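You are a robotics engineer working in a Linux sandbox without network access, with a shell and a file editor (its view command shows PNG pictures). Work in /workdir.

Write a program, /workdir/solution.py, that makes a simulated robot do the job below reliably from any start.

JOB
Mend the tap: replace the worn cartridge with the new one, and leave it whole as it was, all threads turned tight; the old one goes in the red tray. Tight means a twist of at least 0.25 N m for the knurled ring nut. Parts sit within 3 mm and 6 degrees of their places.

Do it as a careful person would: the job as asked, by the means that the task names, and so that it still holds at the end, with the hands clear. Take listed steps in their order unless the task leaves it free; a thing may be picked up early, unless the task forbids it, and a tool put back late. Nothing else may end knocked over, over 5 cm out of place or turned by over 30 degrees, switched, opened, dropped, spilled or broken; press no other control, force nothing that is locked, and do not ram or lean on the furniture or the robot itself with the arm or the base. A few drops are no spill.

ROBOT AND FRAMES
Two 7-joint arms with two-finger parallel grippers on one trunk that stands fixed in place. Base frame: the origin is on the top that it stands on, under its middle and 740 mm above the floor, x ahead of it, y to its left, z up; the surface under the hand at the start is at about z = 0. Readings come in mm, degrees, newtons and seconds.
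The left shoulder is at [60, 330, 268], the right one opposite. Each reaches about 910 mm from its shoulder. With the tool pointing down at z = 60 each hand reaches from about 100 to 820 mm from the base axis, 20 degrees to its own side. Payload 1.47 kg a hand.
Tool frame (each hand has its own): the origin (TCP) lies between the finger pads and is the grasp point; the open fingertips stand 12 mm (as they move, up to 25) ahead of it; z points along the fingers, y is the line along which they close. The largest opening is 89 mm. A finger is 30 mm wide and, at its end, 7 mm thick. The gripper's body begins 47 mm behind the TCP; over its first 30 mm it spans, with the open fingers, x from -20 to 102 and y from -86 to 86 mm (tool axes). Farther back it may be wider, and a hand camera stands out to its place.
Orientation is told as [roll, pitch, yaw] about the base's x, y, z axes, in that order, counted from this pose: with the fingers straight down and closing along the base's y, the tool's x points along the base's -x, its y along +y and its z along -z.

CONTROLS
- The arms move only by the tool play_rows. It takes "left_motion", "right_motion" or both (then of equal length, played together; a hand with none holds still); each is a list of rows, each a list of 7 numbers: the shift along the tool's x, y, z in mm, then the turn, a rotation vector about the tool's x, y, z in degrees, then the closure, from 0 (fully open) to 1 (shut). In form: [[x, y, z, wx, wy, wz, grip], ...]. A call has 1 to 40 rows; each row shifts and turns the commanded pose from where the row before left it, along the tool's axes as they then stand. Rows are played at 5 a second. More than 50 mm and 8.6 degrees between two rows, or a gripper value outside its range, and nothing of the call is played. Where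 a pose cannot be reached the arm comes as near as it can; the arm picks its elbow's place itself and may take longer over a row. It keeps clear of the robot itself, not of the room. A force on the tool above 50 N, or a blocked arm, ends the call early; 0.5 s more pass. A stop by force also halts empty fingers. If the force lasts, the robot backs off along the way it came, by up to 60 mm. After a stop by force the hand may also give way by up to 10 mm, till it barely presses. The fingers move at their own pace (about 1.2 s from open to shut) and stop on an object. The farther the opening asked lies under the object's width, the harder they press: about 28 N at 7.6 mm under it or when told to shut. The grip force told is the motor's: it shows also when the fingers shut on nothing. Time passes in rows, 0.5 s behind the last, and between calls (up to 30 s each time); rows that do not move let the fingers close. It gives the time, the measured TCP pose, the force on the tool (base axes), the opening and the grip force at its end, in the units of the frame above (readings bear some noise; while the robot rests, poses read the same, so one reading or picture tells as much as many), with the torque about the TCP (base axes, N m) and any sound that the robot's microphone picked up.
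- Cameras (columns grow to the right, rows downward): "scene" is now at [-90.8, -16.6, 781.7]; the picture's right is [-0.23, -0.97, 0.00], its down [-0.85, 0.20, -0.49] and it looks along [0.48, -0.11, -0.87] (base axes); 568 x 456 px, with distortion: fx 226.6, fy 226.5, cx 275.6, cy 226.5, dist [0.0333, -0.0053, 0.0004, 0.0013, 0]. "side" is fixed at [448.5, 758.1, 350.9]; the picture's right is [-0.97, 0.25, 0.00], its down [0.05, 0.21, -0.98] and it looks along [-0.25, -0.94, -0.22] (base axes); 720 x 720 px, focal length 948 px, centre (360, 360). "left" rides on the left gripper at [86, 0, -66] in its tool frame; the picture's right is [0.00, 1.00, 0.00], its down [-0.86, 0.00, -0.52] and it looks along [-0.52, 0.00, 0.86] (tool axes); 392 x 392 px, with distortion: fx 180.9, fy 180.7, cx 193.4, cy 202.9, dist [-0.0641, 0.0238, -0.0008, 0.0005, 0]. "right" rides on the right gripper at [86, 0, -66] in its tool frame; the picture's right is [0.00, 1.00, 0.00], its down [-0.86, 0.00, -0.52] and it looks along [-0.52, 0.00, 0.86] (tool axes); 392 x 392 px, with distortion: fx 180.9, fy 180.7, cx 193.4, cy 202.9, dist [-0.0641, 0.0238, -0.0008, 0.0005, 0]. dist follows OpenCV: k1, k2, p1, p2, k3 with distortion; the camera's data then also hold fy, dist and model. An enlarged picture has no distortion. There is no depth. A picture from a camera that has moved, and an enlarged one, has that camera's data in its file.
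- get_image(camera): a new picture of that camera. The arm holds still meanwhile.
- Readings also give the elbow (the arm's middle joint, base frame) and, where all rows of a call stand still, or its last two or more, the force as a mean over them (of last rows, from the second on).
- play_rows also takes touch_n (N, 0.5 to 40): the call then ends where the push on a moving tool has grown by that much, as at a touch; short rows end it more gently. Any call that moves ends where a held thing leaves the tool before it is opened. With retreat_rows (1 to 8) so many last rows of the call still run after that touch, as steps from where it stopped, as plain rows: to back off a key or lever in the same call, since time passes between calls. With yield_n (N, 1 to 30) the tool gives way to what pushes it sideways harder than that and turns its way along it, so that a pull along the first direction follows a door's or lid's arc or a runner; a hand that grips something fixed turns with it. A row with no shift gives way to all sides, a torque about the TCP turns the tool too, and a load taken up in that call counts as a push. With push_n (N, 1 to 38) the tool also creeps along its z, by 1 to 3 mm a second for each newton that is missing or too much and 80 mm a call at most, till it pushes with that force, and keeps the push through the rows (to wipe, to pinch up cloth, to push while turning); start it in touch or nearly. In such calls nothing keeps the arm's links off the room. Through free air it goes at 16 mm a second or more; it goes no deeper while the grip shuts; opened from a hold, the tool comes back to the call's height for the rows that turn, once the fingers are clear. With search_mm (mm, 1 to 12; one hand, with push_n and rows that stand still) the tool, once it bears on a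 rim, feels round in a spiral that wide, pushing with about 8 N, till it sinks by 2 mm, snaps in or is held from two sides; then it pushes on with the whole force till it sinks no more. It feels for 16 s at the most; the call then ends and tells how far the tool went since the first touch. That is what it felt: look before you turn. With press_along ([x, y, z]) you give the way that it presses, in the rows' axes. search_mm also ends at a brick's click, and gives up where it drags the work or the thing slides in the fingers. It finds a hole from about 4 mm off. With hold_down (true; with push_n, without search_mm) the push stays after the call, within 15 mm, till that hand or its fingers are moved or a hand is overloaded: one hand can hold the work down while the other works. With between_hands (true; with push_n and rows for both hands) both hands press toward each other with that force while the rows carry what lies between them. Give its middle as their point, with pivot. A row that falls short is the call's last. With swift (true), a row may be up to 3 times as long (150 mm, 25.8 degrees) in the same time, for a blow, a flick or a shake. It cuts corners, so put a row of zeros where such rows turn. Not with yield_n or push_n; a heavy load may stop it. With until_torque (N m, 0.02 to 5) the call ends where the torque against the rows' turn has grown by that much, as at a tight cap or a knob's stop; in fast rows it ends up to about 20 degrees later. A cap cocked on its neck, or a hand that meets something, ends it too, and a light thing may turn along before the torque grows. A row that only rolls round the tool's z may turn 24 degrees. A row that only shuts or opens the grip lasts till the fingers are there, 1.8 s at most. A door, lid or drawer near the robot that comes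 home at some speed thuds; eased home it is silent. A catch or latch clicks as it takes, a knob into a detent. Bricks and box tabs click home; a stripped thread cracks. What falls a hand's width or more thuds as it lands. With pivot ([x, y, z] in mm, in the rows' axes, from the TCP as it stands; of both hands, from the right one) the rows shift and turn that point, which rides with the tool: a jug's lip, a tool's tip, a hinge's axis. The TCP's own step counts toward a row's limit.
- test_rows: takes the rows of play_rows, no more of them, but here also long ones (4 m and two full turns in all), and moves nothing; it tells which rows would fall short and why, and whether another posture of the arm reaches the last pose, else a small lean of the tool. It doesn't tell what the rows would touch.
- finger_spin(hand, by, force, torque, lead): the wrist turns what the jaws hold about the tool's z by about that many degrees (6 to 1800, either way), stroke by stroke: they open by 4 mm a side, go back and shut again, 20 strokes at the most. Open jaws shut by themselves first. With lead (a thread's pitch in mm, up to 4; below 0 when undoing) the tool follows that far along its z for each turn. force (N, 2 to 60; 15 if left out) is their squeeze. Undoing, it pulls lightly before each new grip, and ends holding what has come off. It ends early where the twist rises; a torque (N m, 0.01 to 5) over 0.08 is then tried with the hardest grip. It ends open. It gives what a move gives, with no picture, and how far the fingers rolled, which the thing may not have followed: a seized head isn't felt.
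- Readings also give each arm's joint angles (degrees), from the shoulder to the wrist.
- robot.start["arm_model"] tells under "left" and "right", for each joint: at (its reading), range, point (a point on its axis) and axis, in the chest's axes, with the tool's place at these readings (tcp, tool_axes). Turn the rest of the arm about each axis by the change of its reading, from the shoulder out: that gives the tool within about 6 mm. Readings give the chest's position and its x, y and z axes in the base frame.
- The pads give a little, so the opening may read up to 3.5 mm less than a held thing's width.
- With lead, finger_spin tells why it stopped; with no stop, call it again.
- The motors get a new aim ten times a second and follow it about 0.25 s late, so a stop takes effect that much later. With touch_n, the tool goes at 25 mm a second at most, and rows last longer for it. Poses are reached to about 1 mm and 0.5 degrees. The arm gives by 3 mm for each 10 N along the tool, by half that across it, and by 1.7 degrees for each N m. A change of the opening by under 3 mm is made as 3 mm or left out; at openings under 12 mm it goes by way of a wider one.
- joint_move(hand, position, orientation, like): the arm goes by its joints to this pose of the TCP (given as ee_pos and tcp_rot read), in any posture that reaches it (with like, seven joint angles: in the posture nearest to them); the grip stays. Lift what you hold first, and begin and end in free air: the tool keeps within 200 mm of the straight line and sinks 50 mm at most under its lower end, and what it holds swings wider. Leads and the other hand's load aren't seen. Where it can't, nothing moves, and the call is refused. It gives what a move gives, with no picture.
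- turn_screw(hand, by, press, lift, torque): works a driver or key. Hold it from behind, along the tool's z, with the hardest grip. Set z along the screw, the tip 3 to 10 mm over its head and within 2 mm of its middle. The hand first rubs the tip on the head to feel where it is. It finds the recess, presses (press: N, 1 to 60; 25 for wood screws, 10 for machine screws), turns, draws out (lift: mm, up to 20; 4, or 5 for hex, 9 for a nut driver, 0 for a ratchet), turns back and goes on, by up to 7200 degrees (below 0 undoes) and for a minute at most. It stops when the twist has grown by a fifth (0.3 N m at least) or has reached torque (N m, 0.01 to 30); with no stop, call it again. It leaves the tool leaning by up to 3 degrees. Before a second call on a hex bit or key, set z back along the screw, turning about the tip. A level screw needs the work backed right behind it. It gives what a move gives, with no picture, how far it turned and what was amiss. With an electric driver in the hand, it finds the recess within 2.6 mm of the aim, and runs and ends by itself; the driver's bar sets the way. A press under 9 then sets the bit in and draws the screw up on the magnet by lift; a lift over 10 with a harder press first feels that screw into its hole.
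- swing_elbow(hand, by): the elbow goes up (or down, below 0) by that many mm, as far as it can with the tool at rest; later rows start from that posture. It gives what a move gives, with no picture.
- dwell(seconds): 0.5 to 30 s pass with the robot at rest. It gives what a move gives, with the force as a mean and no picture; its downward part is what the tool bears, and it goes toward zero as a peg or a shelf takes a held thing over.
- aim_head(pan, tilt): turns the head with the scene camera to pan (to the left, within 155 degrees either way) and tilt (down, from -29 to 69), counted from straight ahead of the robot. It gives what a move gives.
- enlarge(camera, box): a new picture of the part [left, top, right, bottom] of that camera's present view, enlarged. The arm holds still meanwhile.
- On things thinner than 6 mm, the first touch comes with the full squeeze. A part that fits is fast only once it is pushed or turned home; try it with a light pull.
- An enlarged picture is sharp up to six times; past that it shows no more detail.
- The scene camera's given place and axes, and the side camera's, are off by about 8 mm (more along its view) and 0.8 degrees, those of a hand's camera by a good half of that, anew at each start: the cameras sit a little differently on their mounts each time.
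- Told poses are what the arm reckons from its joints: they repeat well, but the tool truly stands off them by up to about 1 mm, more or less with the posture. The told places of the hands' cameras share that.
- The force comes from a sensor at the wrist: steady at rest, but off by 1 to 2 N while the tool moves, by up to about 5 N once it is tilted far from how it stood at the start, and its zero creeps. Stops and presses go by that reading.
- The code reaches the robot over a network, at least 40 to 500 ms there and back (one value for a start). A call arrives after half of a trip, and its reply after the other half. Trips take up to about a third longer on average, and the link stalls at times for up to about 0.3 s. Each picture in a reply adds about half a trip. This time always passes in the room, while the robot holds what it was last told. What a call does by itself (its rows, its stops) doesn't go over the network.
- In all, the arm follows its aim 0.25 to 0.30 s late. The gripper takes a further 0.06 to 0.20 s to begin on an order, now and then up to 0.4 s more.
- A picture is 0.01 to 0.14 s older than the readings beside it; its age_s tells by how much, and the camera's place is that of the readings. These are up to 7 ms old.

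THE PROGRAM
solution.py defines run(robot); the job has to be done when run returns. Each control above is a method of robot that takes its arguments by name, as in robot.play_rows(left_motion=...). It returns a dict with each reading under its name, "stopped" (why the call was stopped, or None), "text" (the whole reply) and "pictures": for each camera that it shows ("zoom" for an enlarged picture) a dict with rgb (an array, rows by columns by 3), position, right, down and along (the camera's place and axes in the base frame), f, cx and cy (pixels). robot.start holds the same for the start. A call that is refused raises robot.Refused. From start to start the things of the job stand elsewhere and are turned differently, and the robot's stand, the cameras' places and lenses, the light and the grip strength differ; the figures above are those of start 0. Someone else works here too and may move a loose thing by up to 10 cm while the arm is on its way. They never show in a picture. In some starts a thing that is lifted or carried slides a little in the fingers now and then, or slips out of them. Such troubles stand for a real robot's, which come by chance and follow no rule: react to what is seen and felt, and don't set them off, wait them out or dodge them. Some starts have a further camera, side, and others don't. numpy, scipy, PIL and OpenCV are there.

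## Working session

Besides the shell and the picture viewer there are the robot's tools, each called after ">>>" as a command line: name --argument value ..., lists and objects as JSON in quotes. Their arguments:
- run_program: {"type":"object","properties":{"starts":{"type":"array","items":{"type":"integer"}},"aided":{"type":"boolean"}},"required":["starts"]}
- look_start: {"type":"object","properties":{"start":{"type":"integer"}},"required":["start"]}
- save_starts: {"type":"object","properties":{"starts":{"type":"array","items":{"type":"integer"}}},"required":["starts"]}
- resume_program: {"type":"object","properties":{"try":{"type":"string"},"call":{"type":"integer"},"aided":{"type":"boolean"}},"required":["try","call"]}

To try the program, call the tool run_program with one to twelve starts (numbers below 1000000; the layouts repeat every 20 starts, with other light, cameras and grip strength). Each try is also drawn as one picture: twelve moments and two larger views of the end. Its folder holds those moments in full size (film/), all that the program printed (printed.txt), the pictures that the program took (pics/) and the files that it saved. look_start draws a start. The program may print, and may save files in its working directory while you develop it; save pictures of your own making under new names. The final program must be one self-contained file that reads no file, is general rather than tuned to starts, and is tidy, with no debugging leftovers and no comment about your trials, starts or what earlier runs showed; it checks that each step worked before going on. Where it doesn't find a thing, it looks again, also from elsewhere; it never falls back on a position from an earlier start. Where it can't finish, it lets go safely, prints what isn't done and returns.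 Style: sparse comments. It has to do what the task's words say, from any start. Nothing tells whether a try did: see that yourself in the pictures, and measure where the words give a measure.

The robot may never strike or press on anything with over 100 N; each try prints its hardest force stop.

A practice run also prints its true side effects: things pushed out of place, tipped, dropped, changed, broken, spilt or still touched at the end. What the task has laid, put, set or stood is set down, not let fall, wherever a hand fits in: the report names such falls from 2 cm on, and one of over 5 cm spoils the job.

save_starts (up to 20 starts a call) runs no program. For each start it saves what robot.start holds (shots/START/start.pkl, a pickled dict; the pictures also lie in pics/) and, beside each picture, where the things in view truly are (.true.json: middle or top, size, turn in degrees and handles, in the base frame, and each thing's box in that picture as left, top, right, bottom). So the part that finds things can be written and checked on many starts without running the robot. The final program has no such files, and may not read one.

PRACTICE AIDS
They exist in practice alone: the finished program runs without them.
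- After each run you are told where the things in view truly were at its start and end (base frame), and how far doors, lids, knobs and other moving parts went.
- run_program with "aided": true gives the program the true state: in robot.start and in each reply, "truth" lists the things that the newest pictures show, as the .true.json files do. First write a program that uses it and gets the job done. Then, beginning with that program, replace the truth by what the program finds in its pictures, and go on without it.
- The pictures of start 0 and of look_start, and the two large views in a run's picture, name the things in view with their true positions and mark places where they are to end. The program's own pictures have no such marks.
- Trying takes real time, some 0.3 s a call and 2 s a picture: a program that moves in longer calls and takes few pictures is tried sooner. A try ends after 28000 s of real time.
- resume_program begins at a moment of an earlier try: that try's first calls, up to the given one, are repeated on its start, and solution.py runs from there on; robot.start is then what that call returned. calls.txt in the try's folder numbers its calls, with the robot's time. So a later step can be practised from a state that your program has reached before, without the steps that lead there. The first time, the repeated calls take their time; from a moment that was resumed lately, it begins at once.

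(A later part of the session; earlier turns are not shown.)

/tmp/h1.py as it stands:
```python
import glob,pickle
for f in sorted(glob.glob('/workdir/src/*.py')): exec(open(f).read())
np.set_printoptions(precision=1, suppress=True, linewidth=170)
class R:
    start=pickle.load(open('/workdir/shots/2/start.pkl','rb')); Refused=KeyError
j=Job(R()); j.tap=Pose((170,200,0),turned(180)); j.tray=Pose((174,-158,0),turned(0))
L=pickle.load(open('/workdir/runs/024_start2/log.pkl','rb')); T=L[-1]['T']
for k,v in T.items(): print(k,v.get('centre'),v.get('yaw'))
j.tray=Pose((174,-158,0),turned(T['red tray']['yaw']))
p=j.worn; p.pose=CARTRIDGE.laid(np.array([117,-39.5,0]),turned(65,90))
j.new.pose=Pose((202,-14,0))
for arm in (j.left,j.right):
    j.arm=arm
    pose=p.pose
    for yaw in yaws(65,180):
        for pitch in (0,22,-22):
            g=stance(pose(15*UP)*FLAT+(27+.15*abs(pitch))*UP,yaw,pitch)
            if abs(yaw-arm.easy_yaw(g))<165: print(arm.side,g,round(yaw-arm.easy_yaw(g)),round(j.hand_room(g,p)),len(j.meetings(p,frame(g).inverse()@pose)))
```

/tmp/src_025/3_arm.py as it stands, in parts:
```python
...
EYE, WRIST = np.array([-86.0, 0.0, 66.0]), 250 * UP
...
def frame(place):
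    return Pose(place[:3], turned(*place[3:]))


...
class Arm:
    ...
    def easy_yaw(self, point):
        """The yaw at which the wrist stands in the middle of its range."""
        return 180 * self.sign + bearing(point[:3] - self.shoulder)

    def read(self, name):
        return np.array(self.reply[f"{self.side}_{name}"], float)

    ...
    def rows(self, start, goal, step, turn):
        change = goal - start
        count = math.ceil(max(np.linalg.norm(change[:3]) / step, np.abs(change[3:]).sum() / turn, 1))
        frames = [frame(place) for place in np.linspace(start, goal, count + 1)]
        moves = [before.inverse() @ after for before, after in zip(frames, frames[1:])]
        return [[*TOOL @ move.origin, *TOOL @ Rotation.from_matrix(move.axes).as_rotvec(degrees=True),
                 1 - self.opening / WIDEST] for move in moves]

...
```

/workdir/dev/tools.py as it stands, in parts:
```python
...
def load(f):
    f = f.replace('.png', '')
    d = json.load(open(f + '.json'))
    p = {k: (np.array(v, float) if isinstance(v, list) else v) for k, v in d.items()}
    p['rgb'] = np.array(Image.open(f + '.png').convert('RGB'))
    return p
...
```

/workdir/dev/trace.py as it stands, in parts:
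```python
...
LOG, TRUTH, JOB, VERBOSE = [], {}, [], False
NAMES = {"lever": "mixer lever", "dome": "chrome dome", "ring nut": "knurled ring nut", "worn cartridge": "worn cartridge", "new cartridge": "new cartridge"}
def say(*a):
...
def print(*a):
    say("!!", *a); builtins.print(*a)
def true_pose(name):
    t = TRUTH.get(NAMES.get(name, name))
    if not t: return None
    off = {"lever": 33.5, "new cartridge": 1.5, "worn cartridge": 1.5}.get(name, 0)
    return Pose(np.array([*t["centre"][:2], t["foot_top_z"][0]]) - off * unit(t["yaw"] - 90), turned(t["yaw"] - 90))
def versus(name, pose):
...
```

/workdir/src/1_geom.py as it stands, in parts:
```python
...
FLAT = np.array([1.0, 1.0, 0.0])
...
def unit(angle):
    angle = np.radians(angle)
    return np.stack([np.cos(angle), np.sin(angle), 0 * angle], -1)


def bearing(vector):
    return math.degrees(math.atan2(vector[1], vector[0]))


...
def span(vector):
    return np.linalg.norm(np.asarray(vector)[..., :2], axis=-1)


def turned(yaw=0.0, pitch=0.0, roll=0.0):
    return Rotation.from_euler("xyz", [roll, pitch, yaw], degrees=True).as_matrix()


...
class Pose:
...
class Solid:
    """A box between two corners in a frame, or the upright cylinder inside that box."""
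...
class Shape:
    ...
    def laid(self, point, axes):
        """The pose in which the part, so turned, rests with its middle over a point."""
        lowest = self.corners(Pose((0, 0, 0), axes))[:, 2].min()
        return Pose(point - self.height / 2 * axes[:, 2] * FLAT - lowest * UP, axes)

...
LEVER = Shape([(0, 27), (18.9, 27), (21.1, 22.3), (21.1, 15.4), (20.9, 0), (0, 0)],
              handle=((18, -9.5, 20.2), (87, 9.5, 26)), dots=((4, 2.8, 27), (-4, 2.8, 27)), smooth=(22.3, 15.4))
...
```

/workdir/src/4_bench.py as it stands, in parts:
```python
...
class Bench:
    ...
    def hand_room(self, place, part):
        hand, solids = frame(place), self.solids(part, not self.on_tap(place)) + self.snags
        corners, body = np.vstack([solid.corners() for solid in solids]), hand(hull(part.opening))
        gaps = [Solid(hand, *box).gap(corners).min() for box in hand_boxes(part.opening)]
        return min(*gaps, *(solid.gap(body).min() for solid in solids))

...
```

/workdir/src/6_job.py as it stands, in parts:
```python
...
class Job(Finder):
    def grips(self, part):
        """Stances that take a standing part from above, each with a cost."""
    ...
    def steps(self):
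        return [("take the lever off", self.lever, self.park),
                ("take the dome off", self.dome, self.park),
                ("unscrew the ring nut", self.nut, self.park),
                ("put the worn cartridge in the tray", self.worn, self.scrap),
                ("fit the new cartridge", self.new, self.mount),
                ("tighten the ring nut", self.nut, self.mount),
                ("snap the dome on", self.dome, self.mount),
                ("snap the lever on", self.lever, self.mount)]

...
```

```bash
cd /workdir && sed -n '28,52p' runs/028_start8/log.txt | cut -c1-300; sed -n '92,104p' runs/028_start8/calls.txt; cat > /tmp/h2.py <<'EOF'
exec(open('/tmp/h1.py').read().split("L=pickle")[0])
def setup(run):
    L=pickle.load(open(f'/workdir/runs/{run}/log.pkl','rb')); T=L[-1]['T']
    j.tap=Pose(L[-1]['tap'][0],turned(L[-1]['tap'][1])); t=T['red tray']; j.tray=Pose(np.array(t['centre'])*FLAT,turned(t['yaw']))
    import re
    txt=open(f'/workdir/runs/{run}/log.txt').read()
    lf=np.array(re.findall(r'leaflet \[(.*?)\]',txt)[-1].split(),float); j.leaflet=Solid(Pose(lf,turned(T['leaflet']['yaw']+90,27)),(0,-225,-100),(200,225,305))
    for p,n in zip(j.parts,('mixer lever','chrome dome','knurled ring nut','worn cartridge','new cartridge')):
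        t=T.get(n); p.pose=None
        if t and t['tilt']<5:
            off={"mixer lever": 33.5, "new cartridge": 1.5, "worn cartridge": 1.5}.get(n, 0)
            p.pose=Pose(np.array([*t['centre'][:2],t['foot_top_z'][0]])-off*unit(t['yaw']-90),turned(t['yaw']-90))
    return L
def table(p,grips):
    for arm in (j.left,j.right):
        j.arm=arm; rows=[]
        for g,c in grips(p):
            st=g[3]-arm.easy_yaw(g); w=frame(g)(WRIST)-arm.shoulder
            if abs(st)<165: rows.append((round(j.hand_room(g,p),1),g,round(st),round(span(w)),round(bearing(w)),c))
        for r in sorted(rows,key=lambda r:-r[0])[:6]: print(arm.side,*r)
EOF
cat > /tmp/h3.py <<'EOF'
exec(open('/tmp/h2.py').read())
setup('028_start8'); p=j.lever
p.pose=LEVER.laid(np.array([224.6,59.6,0]),turned(184,7,90)); print(p.pose.tilt,bearing(p.pose.axes[:,2]))
p.pose=LEVER.laid(np.array([224.6,59.6,0]),turned(184,7,270)); print(p.pose.tilt,bearing(p.pose.axes[:,2]))
table(p,j.awkward_grips)
EOF
python3 /tmp/h3.py
```

```text
      identify lever at [234.4  52.1   0. ] [[0.51, 0.58]] -> 0.50 (array([227. ,  60.2,  20.9]), 90, -85) TILTED [192.0, 59.0, 17.0] 90 yaw 4.0 z [-10.0, 44.0] 
      approach lever [216.  20. 200. 120.   0.   0.] strain 3 room 113 q [ 51.8 -22.5  10.7 143.5   4.9  58.8  -0.9] 
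        approach lever [202.8  29.8 200.   30.    0.    0. ] strain -85 room 88 q [ 68.2 -25.7  -3.4 146.4  -1.8  59.1 -83.7] 
      identify lever at [202.8  29.8   0. ] [[0.67, 0.67]] -> 0.64 (array([224.6,  59.6,  20.9]), 90, -86) TILTED [192.0, 59.0, 17.0] 90 yaw 4.0 z [-10.0, 44.0] [18s]
    search lever {'name': 'mixer lever', 'centre': [192.0, 59.0, 17.0], 'size': [42.0, 109.0, 27.0], 'yaw': 4.0, 'tilt': 90, 'foot_top_z': [-10.0, 44.0]} [39s]
        approach RAISED NoRoom('the hand has no room') #98 t=119 at l [202.7  30.8 200.1  30.2   0.   -0.3] F=[0.  0.  0.4] w=60.9 []
      stow  left [289.9 400.8 329.5 180.   -0.1   0.1] q [  2.8 -48.7 -12.2 138.1  -9.   90.   -5.4] left [289.9 400.8 329.5 180.   -0.1   0.1] q [  2.8 -48.7 -12.2 138.1  -9.   90.   -5.4] right [ 469.9 -260.2  330.   -39.9   -0.1    0. ] q [  23.7  -12.7  -12.4  113.3   -2.8   79.1 -127.9] w 0.0 
        approach RAISED NoRoom('the hand has no room') #103 t=97 at r [ 469.9 -260.2  330.   -39.9   -0.1    0. ] F=[ 0.2 -0.4  0.1] w=0.0 []
!! lever: the hand has no room
      stow  right [ 469.9 -260.1  329.9  -39.9   -0.1    0. ] q [  23.7  -12.7  -12.4  113.3   -2.8   79.1 -127.9] left [289.9 400.8 329.5 180.   -0.1   0.1] q [  2.8 -48.7 -12.2 138.1  -9.   90.   -5.4] right [ 469.9 -260.1  329.9  -39.9   -0.1    0. ] q [  23.7  -12.7  -12.4  113.3   -2.8   79.1 -
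    free_hands  #107 t=133 at l [289.9 400.8 329.5 180.   -0.1   0.1] F=[0.  0.5 0.3] w=60.9 
      approach lever [224.6  59.6 200.  120.    0.    0. ] strain -1 room 106 q [ 46.1 -29.5  11.6 148.7   6.5  60.6  -6.8] 
        approach lever [224.7  59.2 200.  210.    0.    0. ] strain 89 room 99 q [ 38.6 -30.5  18.4 148.6  10.8  61.1  79.1] 
      identify lever at [224.7  59.2   0. ] [[0.58, 0.55]] -> 0.57 (array([224.8,  60. ,  20.9]), 90, -86) TILTED [192.0, 59.0, 17.0] 90 yaw 4.0 z [-10.0, 44.0] 
    search lever {'name': 'mixer lever', 'centre': [192.0, 59.0, 17.0], 'size': [42.0, 109.0, 27.0], 'yaw': 4.0, 'tilt': 90, 'foot_top_z': [-10.0, 44.0]} [17s]
        approach RAISED NoRoom('the hand has no room') #118 t=149 at l [223.9  59.9 199.9 209.7  -0.2   0. ] F=[-0.1  0.5  0.7] w=60.9 []
      stow  left [289.9 401.3 329.3 179.9  -0.2   0.1] q [-10.7 -47.2  -4.  138.2  -2.9  89.1 -13.5] left [289.9 401.3 329.3 179.9  -0.2   0.1] q [-10.7 -47.2  -4.  138.2  -2.9  89.1 -13.5] right [ 469.9 -260.1  329.9  -39.9   -0.1    0. ] q [  23.7  -12.7  -12.4  113.3   -2.8   79.1 -127.9] w 60.5 
        approach RAISED NoRoom('the hand has no room') #123 t=138 at r [ 469.9 -260.1  329.9  -39.9   -0.1    0. ] F=[ 0.4 -0.3  0.3] w=60.5 []
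!! lever: the hand has no room
      stow  right [ 469.9 -260.1  329.9  -39.9   -0.1    0. ] q [  23.7  -12.7  -12.4  113.3   -2.8   79.1 -127.9] left [289.9 401.3 329.3 179.9  -0.2   0.1] q [-10.7 -47.2  -4.  138.2  -2.9  89.1 -13.5] right [ 469.9 -260.1  329.9  -39.9   -0.1    0. ] q [  23.7  -12.7  -12.4  113.3   -2.8   79.1 -
    free_hands  #127 t=161 at l [289.9 401.3 329.3 179.9  -0.2   0.1] F=[-0.3  0.6  0.6] w=60.9 
      approach lever [224.8  60.  200.  120.    0.    0. ] strain -1 room 106 q [ 39.  -30.4  18.  148.5  10.2  61.  -10.3] 
        approach lever [225.   59.8 200.  210.    0.    0. ] strain 89 room 99 q [ 42.3 -30.   15.  148.6   8.7  60.8  80.8] 
      identify lever at [225.   59.8   0. ] [[0.57, 0.55]] -> 0.57 (array([224.8,  60. ,  20.9]), 90, -86) TILTED [192.0, 59.0, 17.0] 90 yaw 4.0 z [-10.0, 44.0] 
    search lever {'name': 'mixer lever', 'centre': [192.0, 59.0, 17.0], 'size': [42.0, 109.0, 27.0], 'yaw': 4.0, 'tilt': 90, 'foot_top_z': [-10.0, 44.0]} [17s]
92 114.7 s play_rows
93 114.8 s get_image
94 114.9 s enlarge
95 115.2 s test_rows
96 118.2 s play_rows
97 119.2 s play_rows
98 119.2 s enlarge
99 124.8 s test_rows
100 126.2 s play_rows
101 130.6 s play_rows
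102 131.6 s swing_elbow
103 132.6 s play_rows
104 135.8 s play_rows
90.0 94.0
90.0 -86.0
left -2.9 [180.7  47.   30.3   4.   22.    0. ] -109 350 -52 142
left -2.9 [180.7  47.   30.3 184.  -22.    0. ] 71 350 -52 142
left -6.9 [163.9  45.8  30.3 184.   22.    0. ] 74 291 -88 22
left -8.7 [163.9  45.8  30.3   4.   22.    0. ] -106 341 -55 122
left -8.7 [163.9  45.8  30.3 184.  -22.    0. ] 74 341 -55 122
left -8.8 [163.9  45.8  27.  184.    0.    0. ] 74 303 -70 100
right -2.9 [ 180.7   47.    30.3 -176.   -22.     0. ] -68 439 61 142
right -2.9 [180.7  47.   30.3   4.   22.    0. ] 112 439 61 142
right -6.9 [ 163.9   45.8   30.3 -176.    22.     0. ] -71 369 88 122
right -8.7 [ 163.9   45.8   30.3 -176.   -22.     0. ] -71 430 63 122
right -8.7 [163.9  45.8  30.3   4.   22.    0. ] 109 430 63 122
right -8.8 [ 163.9   45.8   27.  -176.     0.     0. ] -71 390 75 100
```

```bash
cd /workdir && for s in 6 9; do echo == $s; grep -v "test_rows\|stow\|  sight\|approach" runs/028_start$s/log.txt | tac | sed '/#### DROP/q' | tac | head -40 | cut -c1-200; done; echo == 15; grep -v "test_rows\|  sight\|play_rows R" runs/028_start15/log.txt | tac | sed '/#### DROP/q' | tac | grep -v "identify.*-> 0.[01]\| 200\. \| 290\. " | head -24 | cut -c1-330
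```

```text
== 6
  lay_out  views 3 tap (array([224., 144.,   0.]), 180) [ 4. -6.] tray [ 276.7 -181.3    0. ] [-0.3 -2.3] leaflet [398.5 234.9   0. ] new [288. -20.   0.] [-5.  1.] 
  calibrate  error [ 2.7 -1.7 -4.1  0.1  0.4  0.2] tap [220.1 149.8   0. ] 179.3 [ 0.1 -0.2] [35s]
  lay_out  views 3 tap (array([220.1, 149.8,   0. ]), 179) [ 0.1 -0.2] tray [ 277.3 -182.7    0. ] [ 0.3 -3.7] leaflet [394.3 243.4   0. ] new [284. -14.   0.] [-9.  7.] 
survey  #52 t=58 at l [219.9 150.5 249.9 131.1  -0.1   0. ] F=[ 0.1 -0.3  0. ] w=88.8 [64s]
    grasp lever #63 t=76 at l [219.9 149.8 167.1 179.   -0.1  -0.1] F=[ 0.  -0.3  0.1] w=41.6 
   #66 play_rows ['heard: pop']
    bear  to 175.1 dF [-2.2  2.2 -2.6] #66 t=80 at l [220.2 149.6 172.5 179.   -0.1  -0.1] F=[-2.1  1.8 -2.3] w=41.6 
    inspect lever hold [  0.2  -0.1 -23.1] -0.1 err [ 0.2 -0.3 -0.1] -1.1deg 
!! lever: the held thing left the tool
      release lever #72 t=92 at l [325.7  94.6 196.7 128.8  -0.2   0.1] F=[ 0.2 -0.8  0. ] w=60.3 
    free_hands  #75 t=93 at l [325.6  94.9 204.8 128.8  -0.2   0.1] F=[ 0.3 -0.5 -0.3] w=60.3 
      identify lever at [304.7  90.1   0. ] [[0.41, 0.5]] -> 0.33 (array([293.5,  99.1,  24.8]), 60, 179) TILTED [387.0, -13.0, 17.0] 90 yaw 62.0 z [-10.0, 44.0] [25s]
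      identify lever at [349.7  45.2   0. ] [[0.14, 0.21]] -> 0.14  
      identify lever at [266.1 -34.    0. ] [[0.21, 0.24]] -> 0.00  
      identify lever at [310.1 -26.6   0. ] [[0.19, 0.21]] -> 0.00  
      identify lever at [261.4  83.9   6.9] [[0.52, 0.65]] -> 0.36 (array([272.2,  94.3,  47.5]), 102, -3) TILTED [387.0, -13.0, 17.0] 90 yaw 62.0 z [-10.0, 44.0] 
      identify lever at [278.6 135.8   6.2] [[0.38, 0.52]] -> 0.28  [18s]
      identify lever at [407.4  20.5   0. ] [[0.52, 0.57]] -> 0.51 (array([403. ,  16. ,  20.9]), 90, -28) TILTED [387.0, -13.0, 17.0] 90 yaw 62.0 z [-10.0, 44.0] 
      identify lever at [395.3 -29.2   0. ] [[0.61, 0.58]] -> 0.60 (array([403.2,  15.5,  20.9]), 90, -28) TILTED [387.0, -13.0, 17.0] 90 yaw 62.0 z [-10.0, 44.0] 
    search lever {'name': 'mixer lever', 'centre': [387.0, -13.0, 17.0], 'size': [42.0, 109.0, 27.0], 'yaw': 62.0, 'tilt': 90, 'foot_top_z': [-10.0, 44.0]} [181s]
      grasp lever #160 t=237 at l [383.  -42.5  27.   61.6  -0.1   0. ] F=[ 0.7 -1.2 -1. ] w=6.9 [17s]
      hand_over lever #181 t=272 at r [ 290.5 -100.4  329.1 -179.8   -0.3  -90.3] F=[0.9 0.7 0.4] w=41.6 [43s]
    retrieve lever #181 t=272 at r [ 290.5 -100.4  329.1 -179.8   -0.3  -90.3] F=[0.9 0.7 0.4] w=41.6 [62s]
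        release lever #192 t=302 at r [ 365.3   76.6   23.9 -247.3    0.1    0. ] F=[0.7 0.5 0.4] w=60.3 
    free_hands  #200 t=279 at l [291.3 399.1 331.1 179.7   0.1  -0.1] F=[ 0.4 -1.1 -0.8] w=27.2 [40s]
      identify lever at [365.   76.7   0. ] [[0.68, 0.71]] -> 0.66 (array([366.4,  74.1,  13.5]), 0, 0) err [ 0.3 -0.   0. ] -1.3deg 
    search lever {'name': 'mixer lever', 'centre': [353.0, 105.0, 14.0], 'size': [42.0, 109.0, 27.0], 'yaw': -157.0, 'tilt': 0, 'foot_top_z': [0.0, 27.0]} 
  recover lever #209 t=328 at l [365.4  75.6 200.8  59.5  -0.2   0. ] F=[ 0.4 -1.1 -0.7] w=27.2 [301s]
    grasp lever #221 t=348 at l [366.   73.   24.3 112.8   0.4  -0.3] F=[-0.8 -0.9  2.5] w=41.6 
    inspect RAISED Mishap('it does not sit right in the hand') #223 t=350 at l [365.7  73.1  64.8 112.7   0.4  -0.3] F=[ 1.  -1.1 -1.5] w=41.6 [0.29]
!! lever: it does not sit right in the hand
        release lever #233 t=364 at l [364.9  74.8  47.2 110.2   0.3   0.2] F=[ 0.3 -0.9 -0.6] w=60.8 
    free_hands  #239 t=367 at l [364.   74.2 205.8 110.3   0.3   0.2] F=[ 0.8 -1.  -0.6] w=60.8 [18s]
      identify lever at [365.3  70.1   0. ] [[0.67, 0.69]] -> 0.65 (array([366.2,  70.5,  13.5]), 0, 0) err [-0.5 -0.2  0. ] -1.4deg 
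    search lever {'name': 'mixer lever', 'centre': [358.0, 103.0, 14.0], 'size': [42.0, 109.0, 27.0], 'yaw': -165.0, 'tilt': 0, 'foot_top_z': [0.0, 27.0]} 
  recover lever #248 t=378 at l [364.1  69.7 199.9  60.   -0.2  -0.1] F=[ 0.6 -1.1  0. ] w=60.8 [29s]
    grasp lever #261 t=398 at l [366.4  70.4  24.2 105.3   0.    0. ] F=[ 0.4 -0.5  0.3] w=41.6 
    inspect lever hold [  1.8  -0.5 -24.2] -0.1 err [ 0.4  0.7 -0.5] 0.1deg 
    release lever #271 t=413 at l [365.4  73.2  24.  110.4   0.1   0. ] F=[ 0.5 -0.9  0.1] w=60.3 
transfer lever #273 t=414 at l [364.6  72.8  84.1 110.4   0.2  -0.1] F=[ 0.5 -1.1 -0.6] w=60.3 [407s]
== 9
#### DROP worn cartridge transfer:worn/scrap:worn #284 t=453 at l [ 266.1 -154.2  168.8  143.1    0.1    0.3] F=[ 0.2 -0.1  0.4] w=0.0
  scrap RAISED Mishap('the held thing left the tool') #284 t=453 at l [ 266.1 -154.2  168.8  143.1    0.1    0.3] F=[ 0.2 -0.1  0.4] w=0.0 []
!! worn cartridge: the held thing left the tool
      release worn cartridge #286 t=457 at l [ 266.1 -154.2  168.8  143.1    0.1    0.3] F=[ 0.2 -0.1  0.3] w=40.8 
    free_hands  #289 t=458 at l [ 266.3 -154.7  205.   143.     0.1    0.4] F=[ 0.  -0.1  0.2] w=40.5 
      identify worn cartridge at [ 275.4 -142.2    4. ] [[0.22, 0.26]] -> 0.17  
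      identify worn cartridge at [ 265.  -231.6    0.1] [[0.18, 0.31]] -> 0.18  
      identify worn cartridge at [289.2 -99.5   3.3] [[0.25, 0.38]] -> 0.22  
      identify worn cartridge at [243.9 -97.1   3.4] [[0.18, 0.24]] -> 0.14  
      identify worn cartridge at [270.6 -63.5   0. ] [[0.19, 0.19]] -> 0.14  
      identify worn cartridge at [308.  -62.5   0. ] [[0.16, 0.27]] -> 0.12  
      identify worn cartridge at [269.1   9.6   0. ] [[0.69, 0.68]] -> 0.00  
      identify worn cartridge at [376.3 -29.8   0. ] [[0.29, 0.43]] -> 0.18  
      identify worn cartridge at [ 67.7 -51.1   0. ] [[0.14, 0.2]] -> 0.00  
      identify worn cartridge at [272.   62.8   1.7] [[0.7, 0.7]] -> 0.00  
      identify worn cartridge at [ 464.4 -215.6    0. ] [[0.01, 0.01]] -> 0.01  
      identify worn cartridge at [ 117.3 -391.9    0. ] [[0.19, 0.26]] -> 0.00  
      identify worn cartridge at [268.3 116.1   7.8] [[0.25, 0.25]] -> 0.12  
      identify worn cartridge at [323.3  71.6   5.3] [[0.21, 0.25]] -> 0.13  
      identify worn cartridge at [370.8  85.    6.3] [[0.24, 0.31]] -> 0.17  
      identify worn cartridge at [319.5 114.4  15. ] [[0.2, 0.23]] -> 0.16  
      identify worn cartridge at [366.8 135.3  11.4] [[0.29, 0.33]] -> 0.20  
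      identify worn cartridge at [ 414.4 -387.     0. ] [[0.01, 0.01]] -> 0.01  
      identify worn cartridge at [ 454.9 -363.2    0. ] [[0.01, 0.02]] -> 0.01  
      identify worn cartridge at [261.  159.5   5.7] [[0.21, 0.24]] -> 0.12  
      identify worn cartridge at [ 607.1 -193.9    0. ] [[0.02, 0.02]] -> 0.01  
      identify worn cartridge at [ 410.8 -443.7    0. ] [[0.02, 0.02]] -> 0.02  
      identify worn cartridge at [ 614. -156.    0.] [[0.02, 0.02]] -> 0.01  
      identify worn cartridge at [657.4 -44.    0. ] [[0.02, 0.03]] -> 0.02  
      identify worn cartridge at [ 362.8 -469.3    0. ] [[0.03, 0.04]] -> 0.03  
      identify worn cartridge at [270.2 208.    6.9] [[0.22, 0.26]] -> 0.17  
      identify worn cartridge at [318.5 230.8   3.6] [[0.21, 0.24]] -> 0.13  
      identify worn cartridge at [377.3 186.    7.8] [[0.21, 0.34]] -> 0.15  
      left_on_tap worn cartridge False [0.32] False {'name': 'worn cartridge', 'centre': [292.0, -101.0, 31.0], 'size': [30.0, 33.0, 78.0], 'yaw': -54.0, 'tilt': 71, 'foot_top_z': [-2.0, 64.0]} 
    search RAISED GiveUp('the worn cartridge was not found') #618 t=835 at l [320.6 149.8 230.4 150.    0.    0.1] F=[0.3 0.1 0.8] w=40.8 [0.32]
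!! Stopped: the worn cartridge was not found. Not done: put the worn cartridge in the tray, fit the new cartridge, tighten the ring nut, snap the dome on, snap the lever on.
== 15
#### DROP new cartridge transfer:new/mount:new/approach #262 t=401 at l [149.9  99.1 197.2 239.1  -0.4   0.3] F=[-0.7  0.2  0.2] w=0.0
    approach RAISED Mishap('the held thing left the tool') #262 t=401 at l [149.9  99.1 197.2 239.1  -0.4   0.3] F=[-0.7  0.2  0.2] w=0.0 []
!! new cartridge: the held thing left the tool
      release new cartridge #264 t=405 at l [149.9  99.  197.2 239.1  -0.4   0.3] F=[-0.7  0.3  0.1] w=40.9 
      stow  right [ 469.7 -355.3  329.4  -40.     0.     0. ] q [   1.9  -13.3   -4.8  114.2   -1.1   79.1 -142.5] left [149.5  99.6 204.5 239.1  -0.4   0.3] q [ 39.3 -51.5  25.1 157.9  20.8  71.6 107.9] right [ 469.7 -355.3  329.4  -40.     0.     0. ] q [   1.9  -13.3   -4.8  114.2   -1.1   79.1 -142.5] w 0.0 
    free_hands  #267 t=406 at l [149.5  99.6 204.5 239.1  -0.4   0.3] F=[-0.8  0.4  0. ] w=40.9 
        approach new cartridge [170.  149.7 230.  120.    0.    0. ] strain -1 room 107 q [ 67.6 -56.3  -6.9 158.3  -5.8  78.4   5. ] 
      left_on_tap new cartridge False [0.25] False {'name': 'new cartridge', 'centre': [143.0, 51.0, 19.0], 'size': [30.0, 33.0, 78.0], 'yaw': -169.0, 'tilt': 82, 'foot_top_z': [-5.0, 43.0]} 
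      identify new cartridge at [136.2  36.1   0. ] [[0.53, 0.56]] -> 0.41 (array([144.8,  50.1,  19.7]), 82, 75) TILTED [143.0, 51.0, 19.0] 82 yaw -169.0 z [-5.0, 43.0] 
    search new cartridge {'name': 'new cartridge', 'centre': [143.0, 51.0, 19.0], 'size': [30.0, 33.0, 78.0], 'yaw': -169.0, 'tilt': 82, 'foot_top_z': [-5.0, 43.0]} [40s]
        approach new cartridge [138.6  27.2  30.3  74.8  22.    0. ] strain -30 room 12 q [ 94.4 -27.7 -29.6 174.4   2.3  13.4 -41.6] 
      grasp new cartridge #320 t=467 at l [139.4  27.2  30.1  74.7  22.1   0. ] F=[-0.9  0.   0.2] w=28.8 
   #333 play_rows ['stopped in row 5 (right hand): the force on the tool passed its limit at 65 N (the readings are from after the stop) (hand on the other arm); the commanded pose is now the measured one']
      hand_over RAISED Mishap('stopped in row 5 (right hand): the force on the tool passed its limit at 65 N (the readings are from after the stop) (hand on the other arm); the commanded pose is now the measured one') #333 t=496 at r [ 295.9 -108.6  336.2  -49.7    3.    -5. ] F=[ 0.6 -4.3  1. ] w=40.9 []
!! new cartridge: stopped in row 5 (right hand): the force on the tool passed its limit at 65 N (the readings are from after the stop) (hand on the other arm); the commanded pose is now the measured one
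      stow  right [ 469.7 -355.5  330.2  -40.1   -0.1    0. ] q [   3.2  -13.4   -5.9  114.2   -1.4   79.2 -142.2] left [280.   40.2 339.4 291.3  21.5  46.6] q [  6.9 -26.3  61.7 120.6 -25.5  86.8 169.8] right [ 469.7 -355.5  330.2  -40.1   -0.1    0. ] q [   3.2  -13.4   -5.9  114.2   -1.4   79.2 -142.2] w 40.9 
        approach new cartridge [ 324.5 -270.    28.4  113.7   29.7    0. ] strain -0 room 54 q [ 51.3  29.1  14.5 109.9 -23.2  13.1  17.3] 
        release new cartridge #349 t=529 at l [ 324.  -270.7   33.5  113.8   29.6   -0.1] F=[-0.4  0.1  0.2] w=40.9 
      stow  right [ 469.7 -355.6  330.2  -40.1   -0.1    0. ] q [   3.2  -13.4   -5.9  114.2   -1.4   79.2 -142.1] left [ 323.4 -270.2  206.   113.9   29.6    0. ] q [ 46.4  20.9  21.3 107.  -16.2  24.5  11.4] right [ 469.7 -355.6  330.2  -40.1   -0.1    0. ] q [   3.2  -13.4   -5.9  114.2   -1.4   79.2 -142.1] w 40.9 
    free_hands  #354 t=532 at l [ 323.4 -270.2  206.   113.9   29.6    0. ] F=[-0.6  0.   0.1] w=40.9 [36s]
      identify new cartridge at [ 315.9 -253.9    0. ] [[0.56, 0.57]] -> 0.53 (array([ 316.4, -253.8,   14.9]), 90, 114) TILTED [314.0, -254.0, 15.0] 90 yaw -156.0 z [-4.0, 34.0] 
    search new cartridge {'name': 'new cartridge', 'centre': [314.0, -254.0, 15.0], 'size': [30.0, 33.0, 78.0], 'yaw': -156.0, 'tilt': 90, 'foot_top_z': [-4.0, 34.0]} 
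        approach new cartridge [ 326.1 -275.6   27.   113.8    0.     0. ] strain 0 room 76 q [ 53.3  47.8  19.7  72.8 -16.4  61.9   8.5] 
      grasp new cartridge #373 t=555 at l [ 325.4 -275.9   26.7  113.8    0.3    0. ] F=[-0.6  0.   0.5] w=28.8 
```

```bash
cd /workdir && awk '/grasp new cartridge #373/{f=1} f' runs/028_start15/log.txt | head -16 | cut -c1-420; echo; awk '/grasp new cartridge #320/{f=1} f' runs/028_start15/log.txt | head -14 | cut -c1-330;  echo == 6;  awk '/DROP dome/{f=1} f' runs/028_start6/log.txt | grep -v "test_rows\|stow\|approach" | cut -c1-200 | head -14; tail -3 runs/028_start6/log.txt | cut -c1-250
```

```text
      grasp new cartridge #373 t=555 at l [ 325.4 -275.9   26.7  113.8    0.3    0. ] F=[-0.6  0.   0.5] w=28.8 
   #375 test_rows ['left hand would fall short: row 3, 4 (row 3: the arm is stretched; short by 38.0 mm and 0.0 degrees; another posture of the arm re']
   #376 test_rows ['left hand would fall short: row 3, 4, 5, 6, 7 (row 3: the arm is stretched; short by 38.0 mm and 0.0 degrees; another posture of t']
   #377 test_rows ['left hand would fall short: row 3 (row 3: the arm is stretched; short by 38.0 mm and 0.0 degrees; another posture of the arm reach']
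   #378 test_rows ['left hand would fall short: row 3, 4 (row 3: the arm is stretched; short by 39.0 mm and 0.0 degrees; another posture of the arm re']
   #379 test_rows ['left hand would fall short: row 3, 4, 5, 7 (row 3: the arm is stretched; short by 39.0 mm and 0.0 degrees; another posture of the ']
   #380 test_rows ['left hand would fall short: row 3 (row 3: the arm is stretched; short by 39.0 mm and 0.0 degrees; another posture of the arm reach']
   #381 test_rows ['left hand would fall short: row 3, 4 (row 3: the arm is stretched; short by 39.0 mm and 0.0 degrees; another posture of the arm re']
   #382 test_rows ['left hand would fall short: row 3, 4, 5, 6, 7, 8 (row 3: the arm is stretched; short by 39.0 mm and 0.0 degrees; another posture o']
   #383 test_rows ['left hand would fall short: row 3 (row 3: the arm is stretched; short by 39.0 mm and 0.0 degrees; another posture of the arm reach']
   #384 test_rows ['left hand would fall short: row 3, 4 (row 3: the arm is stretched; short by 38.0 mm and 0.0 degrees; another posture of the arm re']
   #385 test_rows ['left hand would fall short: row 3, 4, 5, 6, 7 (row 3: the arm is stretched; short by 38.0 mm and 0.0 degrees; another posture of t']
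   #386 test_rows ['left hand would fall short: row 3 (row 3: the arm is stretched; short by 38.0 mm and 0.0 degrees; another posture of the arm reach']
   #387 test_rows ['left hand would fall short: row 3, 4 (row 3: the arm is stretched; short by 38.0 mm and 0.0 degrees; another posture of the arm re']
   #388 test_rows ['left hand would fall short: row 3, 4, 5, 6, 7 (row 3: the arm is stretched; short by 38.0 mm and 0.0 degrees; another posture of t']
   #389 test_rows ['left hand would fall short: row 3 (row 3: the arm is stretched; short by 38.0 mm and 0.0 degrees; another posture of the arm reach']

      grasp new cartridge #320 t=467 at l [139.4  27.2  30.1  74.7  22.1   0. ] F=[-0.9  0.   0.2] w=28.8 
   #333 play_rows ['stopped in row 5 (right hand): the force on the tool passed its limit at 65 N (the readings are from after the stop) (hand on the other arm); the commanded pose is now the measured one']
      hand_over RAISED Mishap('stopped in row 5 (right hand): the force on the tool passed its limit at 65 N (the readings are from after the stop) (hand on the other arm); the commanded pose is now the measured one') #333 t=496 at r [ 295.9 -108.6  336.2  -49.7    3.    -5. ] F=[ 0.6 -4.3  1. ] w=40.9 []
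!! new cartridge: stopped in row 5 (right hand): the force on the tool passed its limit at 65 N (the readings are from after the stop) (hand on the other arm); the commanded pose is now the measured one
      stow  right [ 469.7 -355.5  330.2  -40.1   -0.1    0. ] q [   3.2  -13.4   -5.9  114.2   -1.4   79.2 -142.2] left [280.   40.2 339.4 291.3  21.5  46.6] q [  6.9 -26.3  61.7 120.6 -25.5  86.8 169.8] right [ 469.7 -355.5  330.2  -40.1   -0.1    0. ] q [   3.2  -13.4   -5.9  114.2   -1.4   79.2 -142.2] w 40.9 
        approach new cartridge [ 324.5 -270.    28.4  113.7   29.7    0. ] strain -0 room 54 q [ 51.3  29.1  14.5 109.9 -23.2  13.1  17.3] 
        release new cartridge #349 t=529 at l [ 324.  -270.7   33.5  113.8   29.6   -0.1] F=[-0.4  0.1  0.2] w=40.9 
        sight new cartridge [0.63] [ 332.4 -289.    14.9] -158.8 TILTED [314.0, -254.0, 15.0] 90 yaw -156.0 z [-4.0, 34.0] 
      stow  right [ 469.7 -355.6  330.2  -40.1   -0.1    0. ] q [   3.2  -13.4   -5.9  114.2   -1.4   79.2 -142.1] left [ 323.4 -270.2  206.   113.9   29.6    0. ] q [ 46.4  20.9  21.3 107.  -16.2  24.5  11.4] right [ 469.7 -355.6  330.2  -40.1   -0.1    0. ] q [   3.2  -13.4   -5.9  114.2   -1.4   79.2 -142.1] w 40.9 
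    free_hands  #354 t=532 at l [ 323.4 -270.2  206.   113.9   29.6    0. ] F=[-0.6  0.   0.1] w=40.9 [36s]
      approach new cartridge [ 316.6 -253.4  200.   120.     0.     0. ] strain 6 room 138 q [ 52.3  36.1  20.5  73.4 -12.5  72.3  12.8] 
        approach new cartridge [415.9 -80.7 200.  150.    0.    0. ] strain 19 room 35 q [ 36.8  15.3  13.6 102.9  -4.   61.9  21.7] 
      identify new cartridge at [ 315.9 -253.9    0. ] [[0.56, 0.57]] -> 0.53 (array([ 316.4, -253.8,   14.9]), 90, 114) TILTED [314.0, -254.0, 15.0] 90 yaw -156.0 z [-4.0, 34.0] 
    search new cartridge {'name': 'new cartridge', 'centre': [314.0, -254.0, 15.0], 'size': [30.0, 33.0, 78.0], 'yaw': -156.0, 'tilt': 90, 'foot_top_z': [-4.0, 34.0]} 
== 6
!! dome: the held thing left the tool
      release dome #293 t=444 at l [215.8 120.1 199.6 135.2  -0.2   0.4] F=[ 0.3 -1.1  0. ] w=70.0 
    free_hands  #297 t=445 at l [215.6 120.2 205.1 135.2  -0.1   0.4] F=[ 0.6 -1.2  0.3] w=70.0 
      left_on_tap dome False [0.47] False {'name': 'chrome dome', 'centre': [303.0, -71.0, 26.0], 'size': [51.0, 51.0, 33.0], 'yaw': -72.0, 'tilt': 90, 'foot_top_z': [-9.0, 61.0]} 
      identify dome at [214.1 112.1  15. ] [[0.21, 0.34]] -> 0.15  
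      identify dome at [249.6  77.3   6.1] [[0.49, 0.49]] -> 0.40 (array([261.1, 122.7,  42.4]), 85, 178) TILTED [303.0, -71.0, 26.0] 90 yaw -72.0 z [-9.0, 61.0] 
      identify dome at [206.3  67.2   3.3] [[0.28, 0.41]] -> 0.25  
      identify dome at [165.6  94.1   7. ] [[0.36, 0.38]] -> 0.26  
      identify dome at [269.6 118.3   8.4] [[0.48, 0.51]] -> 0.36 (array([266.5, 146.7,  42.4]), 85, 180) TILTED [303.0, -71.0, 26.0] 90 yaw -72.0 z [-9.0, 61.0] 
      identify dome at [170.1 140.8   9.7] [[0.27, 0.32]] -> 0.00  
      identify dome at [267.8 166.   10.3] [[0.4, 0.4]] -> 0.29  
      identify dome at [275.8 212.9   5.3] [[0.38, 0.47]] -> 0.24  
      identify dome at [345.4 143.2   0. ] [[0.28, 0.34]] -> 0.24  
      identify dome at [357.7 106.2   0. ] [[0.29, 0.38]] -> 0.24  
      left_on_tap dome False [0.48] False {'name': 'chrome dome', 'centre': [303.0, -71.0, 26.0], 'size': [51.0, 51.0, 33.0], 'yaw': -72.0, 'tilt': 90, 'foot_top_z': [-9.0, 61.0]} 
    search RAISED GiveUp('the dome was not found') #536 t=754 at l [220.1 149.7 230.3 135.2   0.1   0. ] F=[ 0.1 -0.5 -0.7] w=70.0 [0.48]
!! Stopped: the dome was not found. Not done: take the dome off, unscrew the ring nut, put the worn cartridge in the tray, fit the new cartridge, tighten the ring nut, snap the dome on, snap the lever on.
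```

```bash
cd /workdir && grep -h "identify.*-> 0.[5-9]" runs/028_start13/log.txt | head -2 | cut -c1-200; grep -h "identify new.*-> 0.[3-9]" runs/028_start14/log.txt | head -2 | cut -c1-200; grep -A7 "search lever" runs/028_start13/log.txt | sed -n '2,8p' | cut -c1-200; python3 - <<'EOF'
from PIL import Image
import pickle,numpy as np,cv2,re
ims=[]
for s,k in ((13,-1),(14,-1),(10,-1),(8,-1)):
    L=pickle.load(open(f'/workdir/runs/028_start{s}/log.pkl','rb')); r=[r for r in L if r['kind']=='get_image'][k]; ims.append(r['pic']['rgb'][:280])
L=pickle.load(open(f'/workdir/runs/028_start9/log.pkl','rb')); R=[r for r in L if r['tag'].endswith('identify')]
txt=re.findall(r'identify .*',open('/workdir/runs/028_start9/log.txt').read()); k=[i for i,t in enumerate(txt) if '289.2' in t][0]
ims+=[cv2.resize(r['pic']['rgb'],(392,392))[56:336] for r in R[2*k:2*k+2]]
Image.fromarray(np.vstack([np.hstack(ims[:3]),np.hstack(ims[3:])])).save('/tmp/a.png')
EOF
```

```text
      identify lever at [364.1 361.3   0. ] [[0.65, 0.6]] -> 0.57 (array([369.8, 345.2,  20.9]), 90, -166) TILTED [362.0, 377.0, 17.0] 90 yaw -76.0 z [-10.0, 44.0] 
      identify lever at [363.4 345.2   0. ] [[0.66, 0.61]] -> 0.58 (array([369.9, 345.1,  20.9]), 90, -166) TILTED [362.0, 377.0, 17.0] 90 yaw -76.0 z [-10.0, 44.0] 
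      identify new cartridge at [181.6  44.3   0. ] [[0.51, 0.54]] -> 0.39 (array([167.6,  39.7,  14.9]), 90, -148) TILTED [167.0, 42.0, 15.0] 90 yaw -58.0 z [-2.0, 32.0] 
      identify new cartridge at [167.4  44.    0.1] [[0.54, 0.54]] -> 0.41 (array([167.8,  39.8,  14.9]), 90, -148) TILTED [167.0, 42.0, 15.0] 90 yaw -58.0 z [-2.0, 32.0] 
        approach RAISED NoRoom('the hand has no room') #119 t=176 at l [364.  361.7 199.7 269.6  -0.2  -0.1] F=[-0.7 -0.7  0.2] w=60.7 []
      stow  left [290.8 400.6 329.5 179.9  -0.1   0.3] q [  4.1 -48.7 -13.1 137.9  -9.5  90.2  -4.7] left [290.8 400.6 329.5 179.9  -0.1   0.3] q [  4.1 -48.7 -13.1 137.9  -9.5  90.2  -4.7] right [ 47
        approach RAISED NoRoom('the hand has no room') #124 t=94 at r [ 470.1 -404.8  330.5  -39.8    0.     0. ] F=[-0.1  0.3 -0.1] w=0.0 []
!! lever: the hand has no room
      stow  right [ 470.2 -405.9  329.   -40.3    0.1    0. ] q [  18.   -13.4  -25.1  113.    -5.8   79.3 -145. ] left [290.8 400.6 329.5 179.9  -0.1   0.3] q [  4.1 -48.7 -13.1 137.9  -9.5  90.2  -4
    free_hands  #128 t=188 at l [290.8 400.6 329.5 179.9  -0.1   0.3] F=[-0.4 -0.1 -0.1] w=60.7 
      approach lever [369.8 345.2 200.  180.    0.    0. ] strain -3 room 32 q [  7.2 -30.5  -9.3 149.5  -5.1  60.8   1.5] 
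```

View /tmp/a.png

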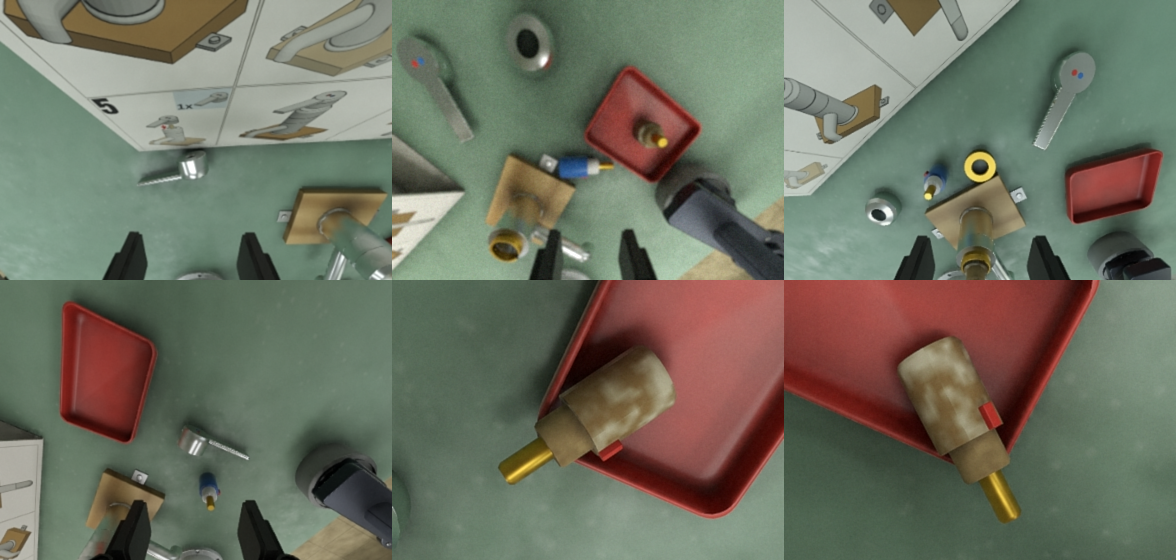

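```bash
cd /workdir && for r in runs/01[5-9]_* runs/02[0-8]_*; do [ -f $r/log.txt ] && grep -B4 "^!!.*\(stopped in row.*held thing left\|not held as\)" $r/log.txt | grep "RAISED" | grep -v "free_hands" | sed "s|^ *|$r |" | sed 's/RAISED Mishap(.stopped in row [0-9]* ([a-z]* hand): the held thing left the tool; the commanded pose is now the measured one.)/LEFT/' | cut -c6-130 | paste -d' ' - <(grep "^!!.*\(stopped in row.*held thing left\|not held as\)" $r/log.txt | cut -d: -f1); done; ls -d runs/01[5-9]_* runs/02[0-8]_* | wc -l
```

```text
 !!travel
 !!LOST chrome dome
 !!LOST knurled ring nut
018_start11 press LEFT #382 t=598 at [270.  100.4 172.8 135.    0.3] F=[-0.1  0.5  0.5] w=25.9 [] !! dome
019_start6 take LEFT #277 t=394 at [199.8 -50.2  53.8  95.1  -0.2] F=[ 0.6 -1.  -0.5] w=22.0 [0.89] !! ring nut
019_start8 approach LEFT #99 t=127 at [490.5  49.7 148.1 177.   -0.3] F=[0.3 0.7 0.5] w=14.1 [] !! dome
020_start2 approach LEFT #66 t=80 at [215.1 114.9 197.3 162.4  -0.3] F=[-0.2  0.2  0.2] w=10.8 [] !! lever
020_start4 approach LEFT #157 t=262 at [240.6 -76.1 113.1 114.2  -0.4] F=[0.1 0.1 0.2] w=33.6 [] !! ring nut
020_start4 approach LEFT #304 t=510 at [ 240.  -125.2   70.8  112.5    0.4] F=[-0.2  0.3  0.2] w=0.0 [] !! ring nut
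020_start9 take RAISED Mishap('it is not held as it should be') #304 t=466 at [463.9   0.1  24.4 141.    0. ] F=[ 0.1 -0.1  0 !! ring nut
025_start10 approach LEFT #94 t=141 at l [314.3 324.6 115.2 239.1  -0.4  -0.2] F=[-0.1 -0.1  0.2] w=2.0 [] !! dome
025_start10 park LEFT #153 t=248 at r [ 290.9  -49.9   57.4 -159.8   -0.2    0. ] F=[-0.1 -1.4  4.2] w=0.0 [] !! dome
025_start14 hand_over LEFT #469 t=639 at l [325.1 439.2 147.1 202.8  -0.1   0.1] F=[-0.4  0.4 -0.3] w=13.4 [] !! ring nut
025_start14 take LEFT #894 t=1232 at l [265.5 -49.4 105.5  -5.3   0.2  -0.2] F=[-0.6  0.4 -0.6] w=10.9 [0.72] !! new cartridge
025_start14 mount RAISED Mishap('the held thing left the tool') #1008 t=1383 at l [220.5 150.7 159.1 211.5  -0.2  -0.1] F=[-1 !! ring nut
025_start14 approach LEFT #1012 t=1390 at l [263.9 207.7 205.  163.7   0.1  -0.1] F=[-0.6  0.3  0. ] w=0.0 [] 
025_start3 take RAISED Mishap('the held thing left the tool') #394 t=765 at l [390.2 -25.3  46.8 147.8   0.3   0.3] F=[-1.2 - !! dome
025_start3 approach LEFT #397 t=772 at l [390.1 -25.1 101.4 147.8   0.3   0.2] F=[-0.3 -1.1 -0.3] w=11.9 [] 
025_start5 take RAISED Mishap('it is not held as it should be') #722 t=1080 at l [291.   98.2  26.3 140.2   0.    0.4] F=[0.  !! dome
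026_start40 approach LEFT #163 t=282 at l [352.2 -22.2 197.4 143.8   0.    0. ] F=[ 0.  -0.3  0.2] w=23.9 [] !! ring nut
026_start49 approach LEFT #162 t=231 at l [465.4   0.1 196.7 141.   -0.2   0. ] F=[-0.1  0.4 -0.2] w=17.6 [] !! ring nut
026_start49 approach LEFT #189 t=261 at l [473.4  50.7 128.6  63.4   0.   -0.1] F=[ 0.1  0.5 -0.3] w=18.5 [] !! ring nut
027_start53 inspect RAISED Mishap('it is not held as it should be') #356 t=668 at l [389.9 -75.8  65.6 113.7  -0.1  -0.3] F=[ !! dome
 !! dome
028_start2 approach LEFT #575 t=899 at l [ 415.6 -100.6  135.2  129.5    0.1    0. ] F=[ 0.9 -0.2 -0.3] w=9.1 [] !! ring nut
028_start2 approach LEFT #605 t=934 at l [ 419.5 -110.7  145.3  108.2    0.1    0. ] F=[0.7 0.2 0. ] w=10.1 [] !! ring nut
028_start8 approach LEFT #73 t=89 at l [240.2  49.9 112.4 182.8   0.4  -0.1] F=[ 0.1 -0.2  0.2] w=10.1 [] !! lever
91
```

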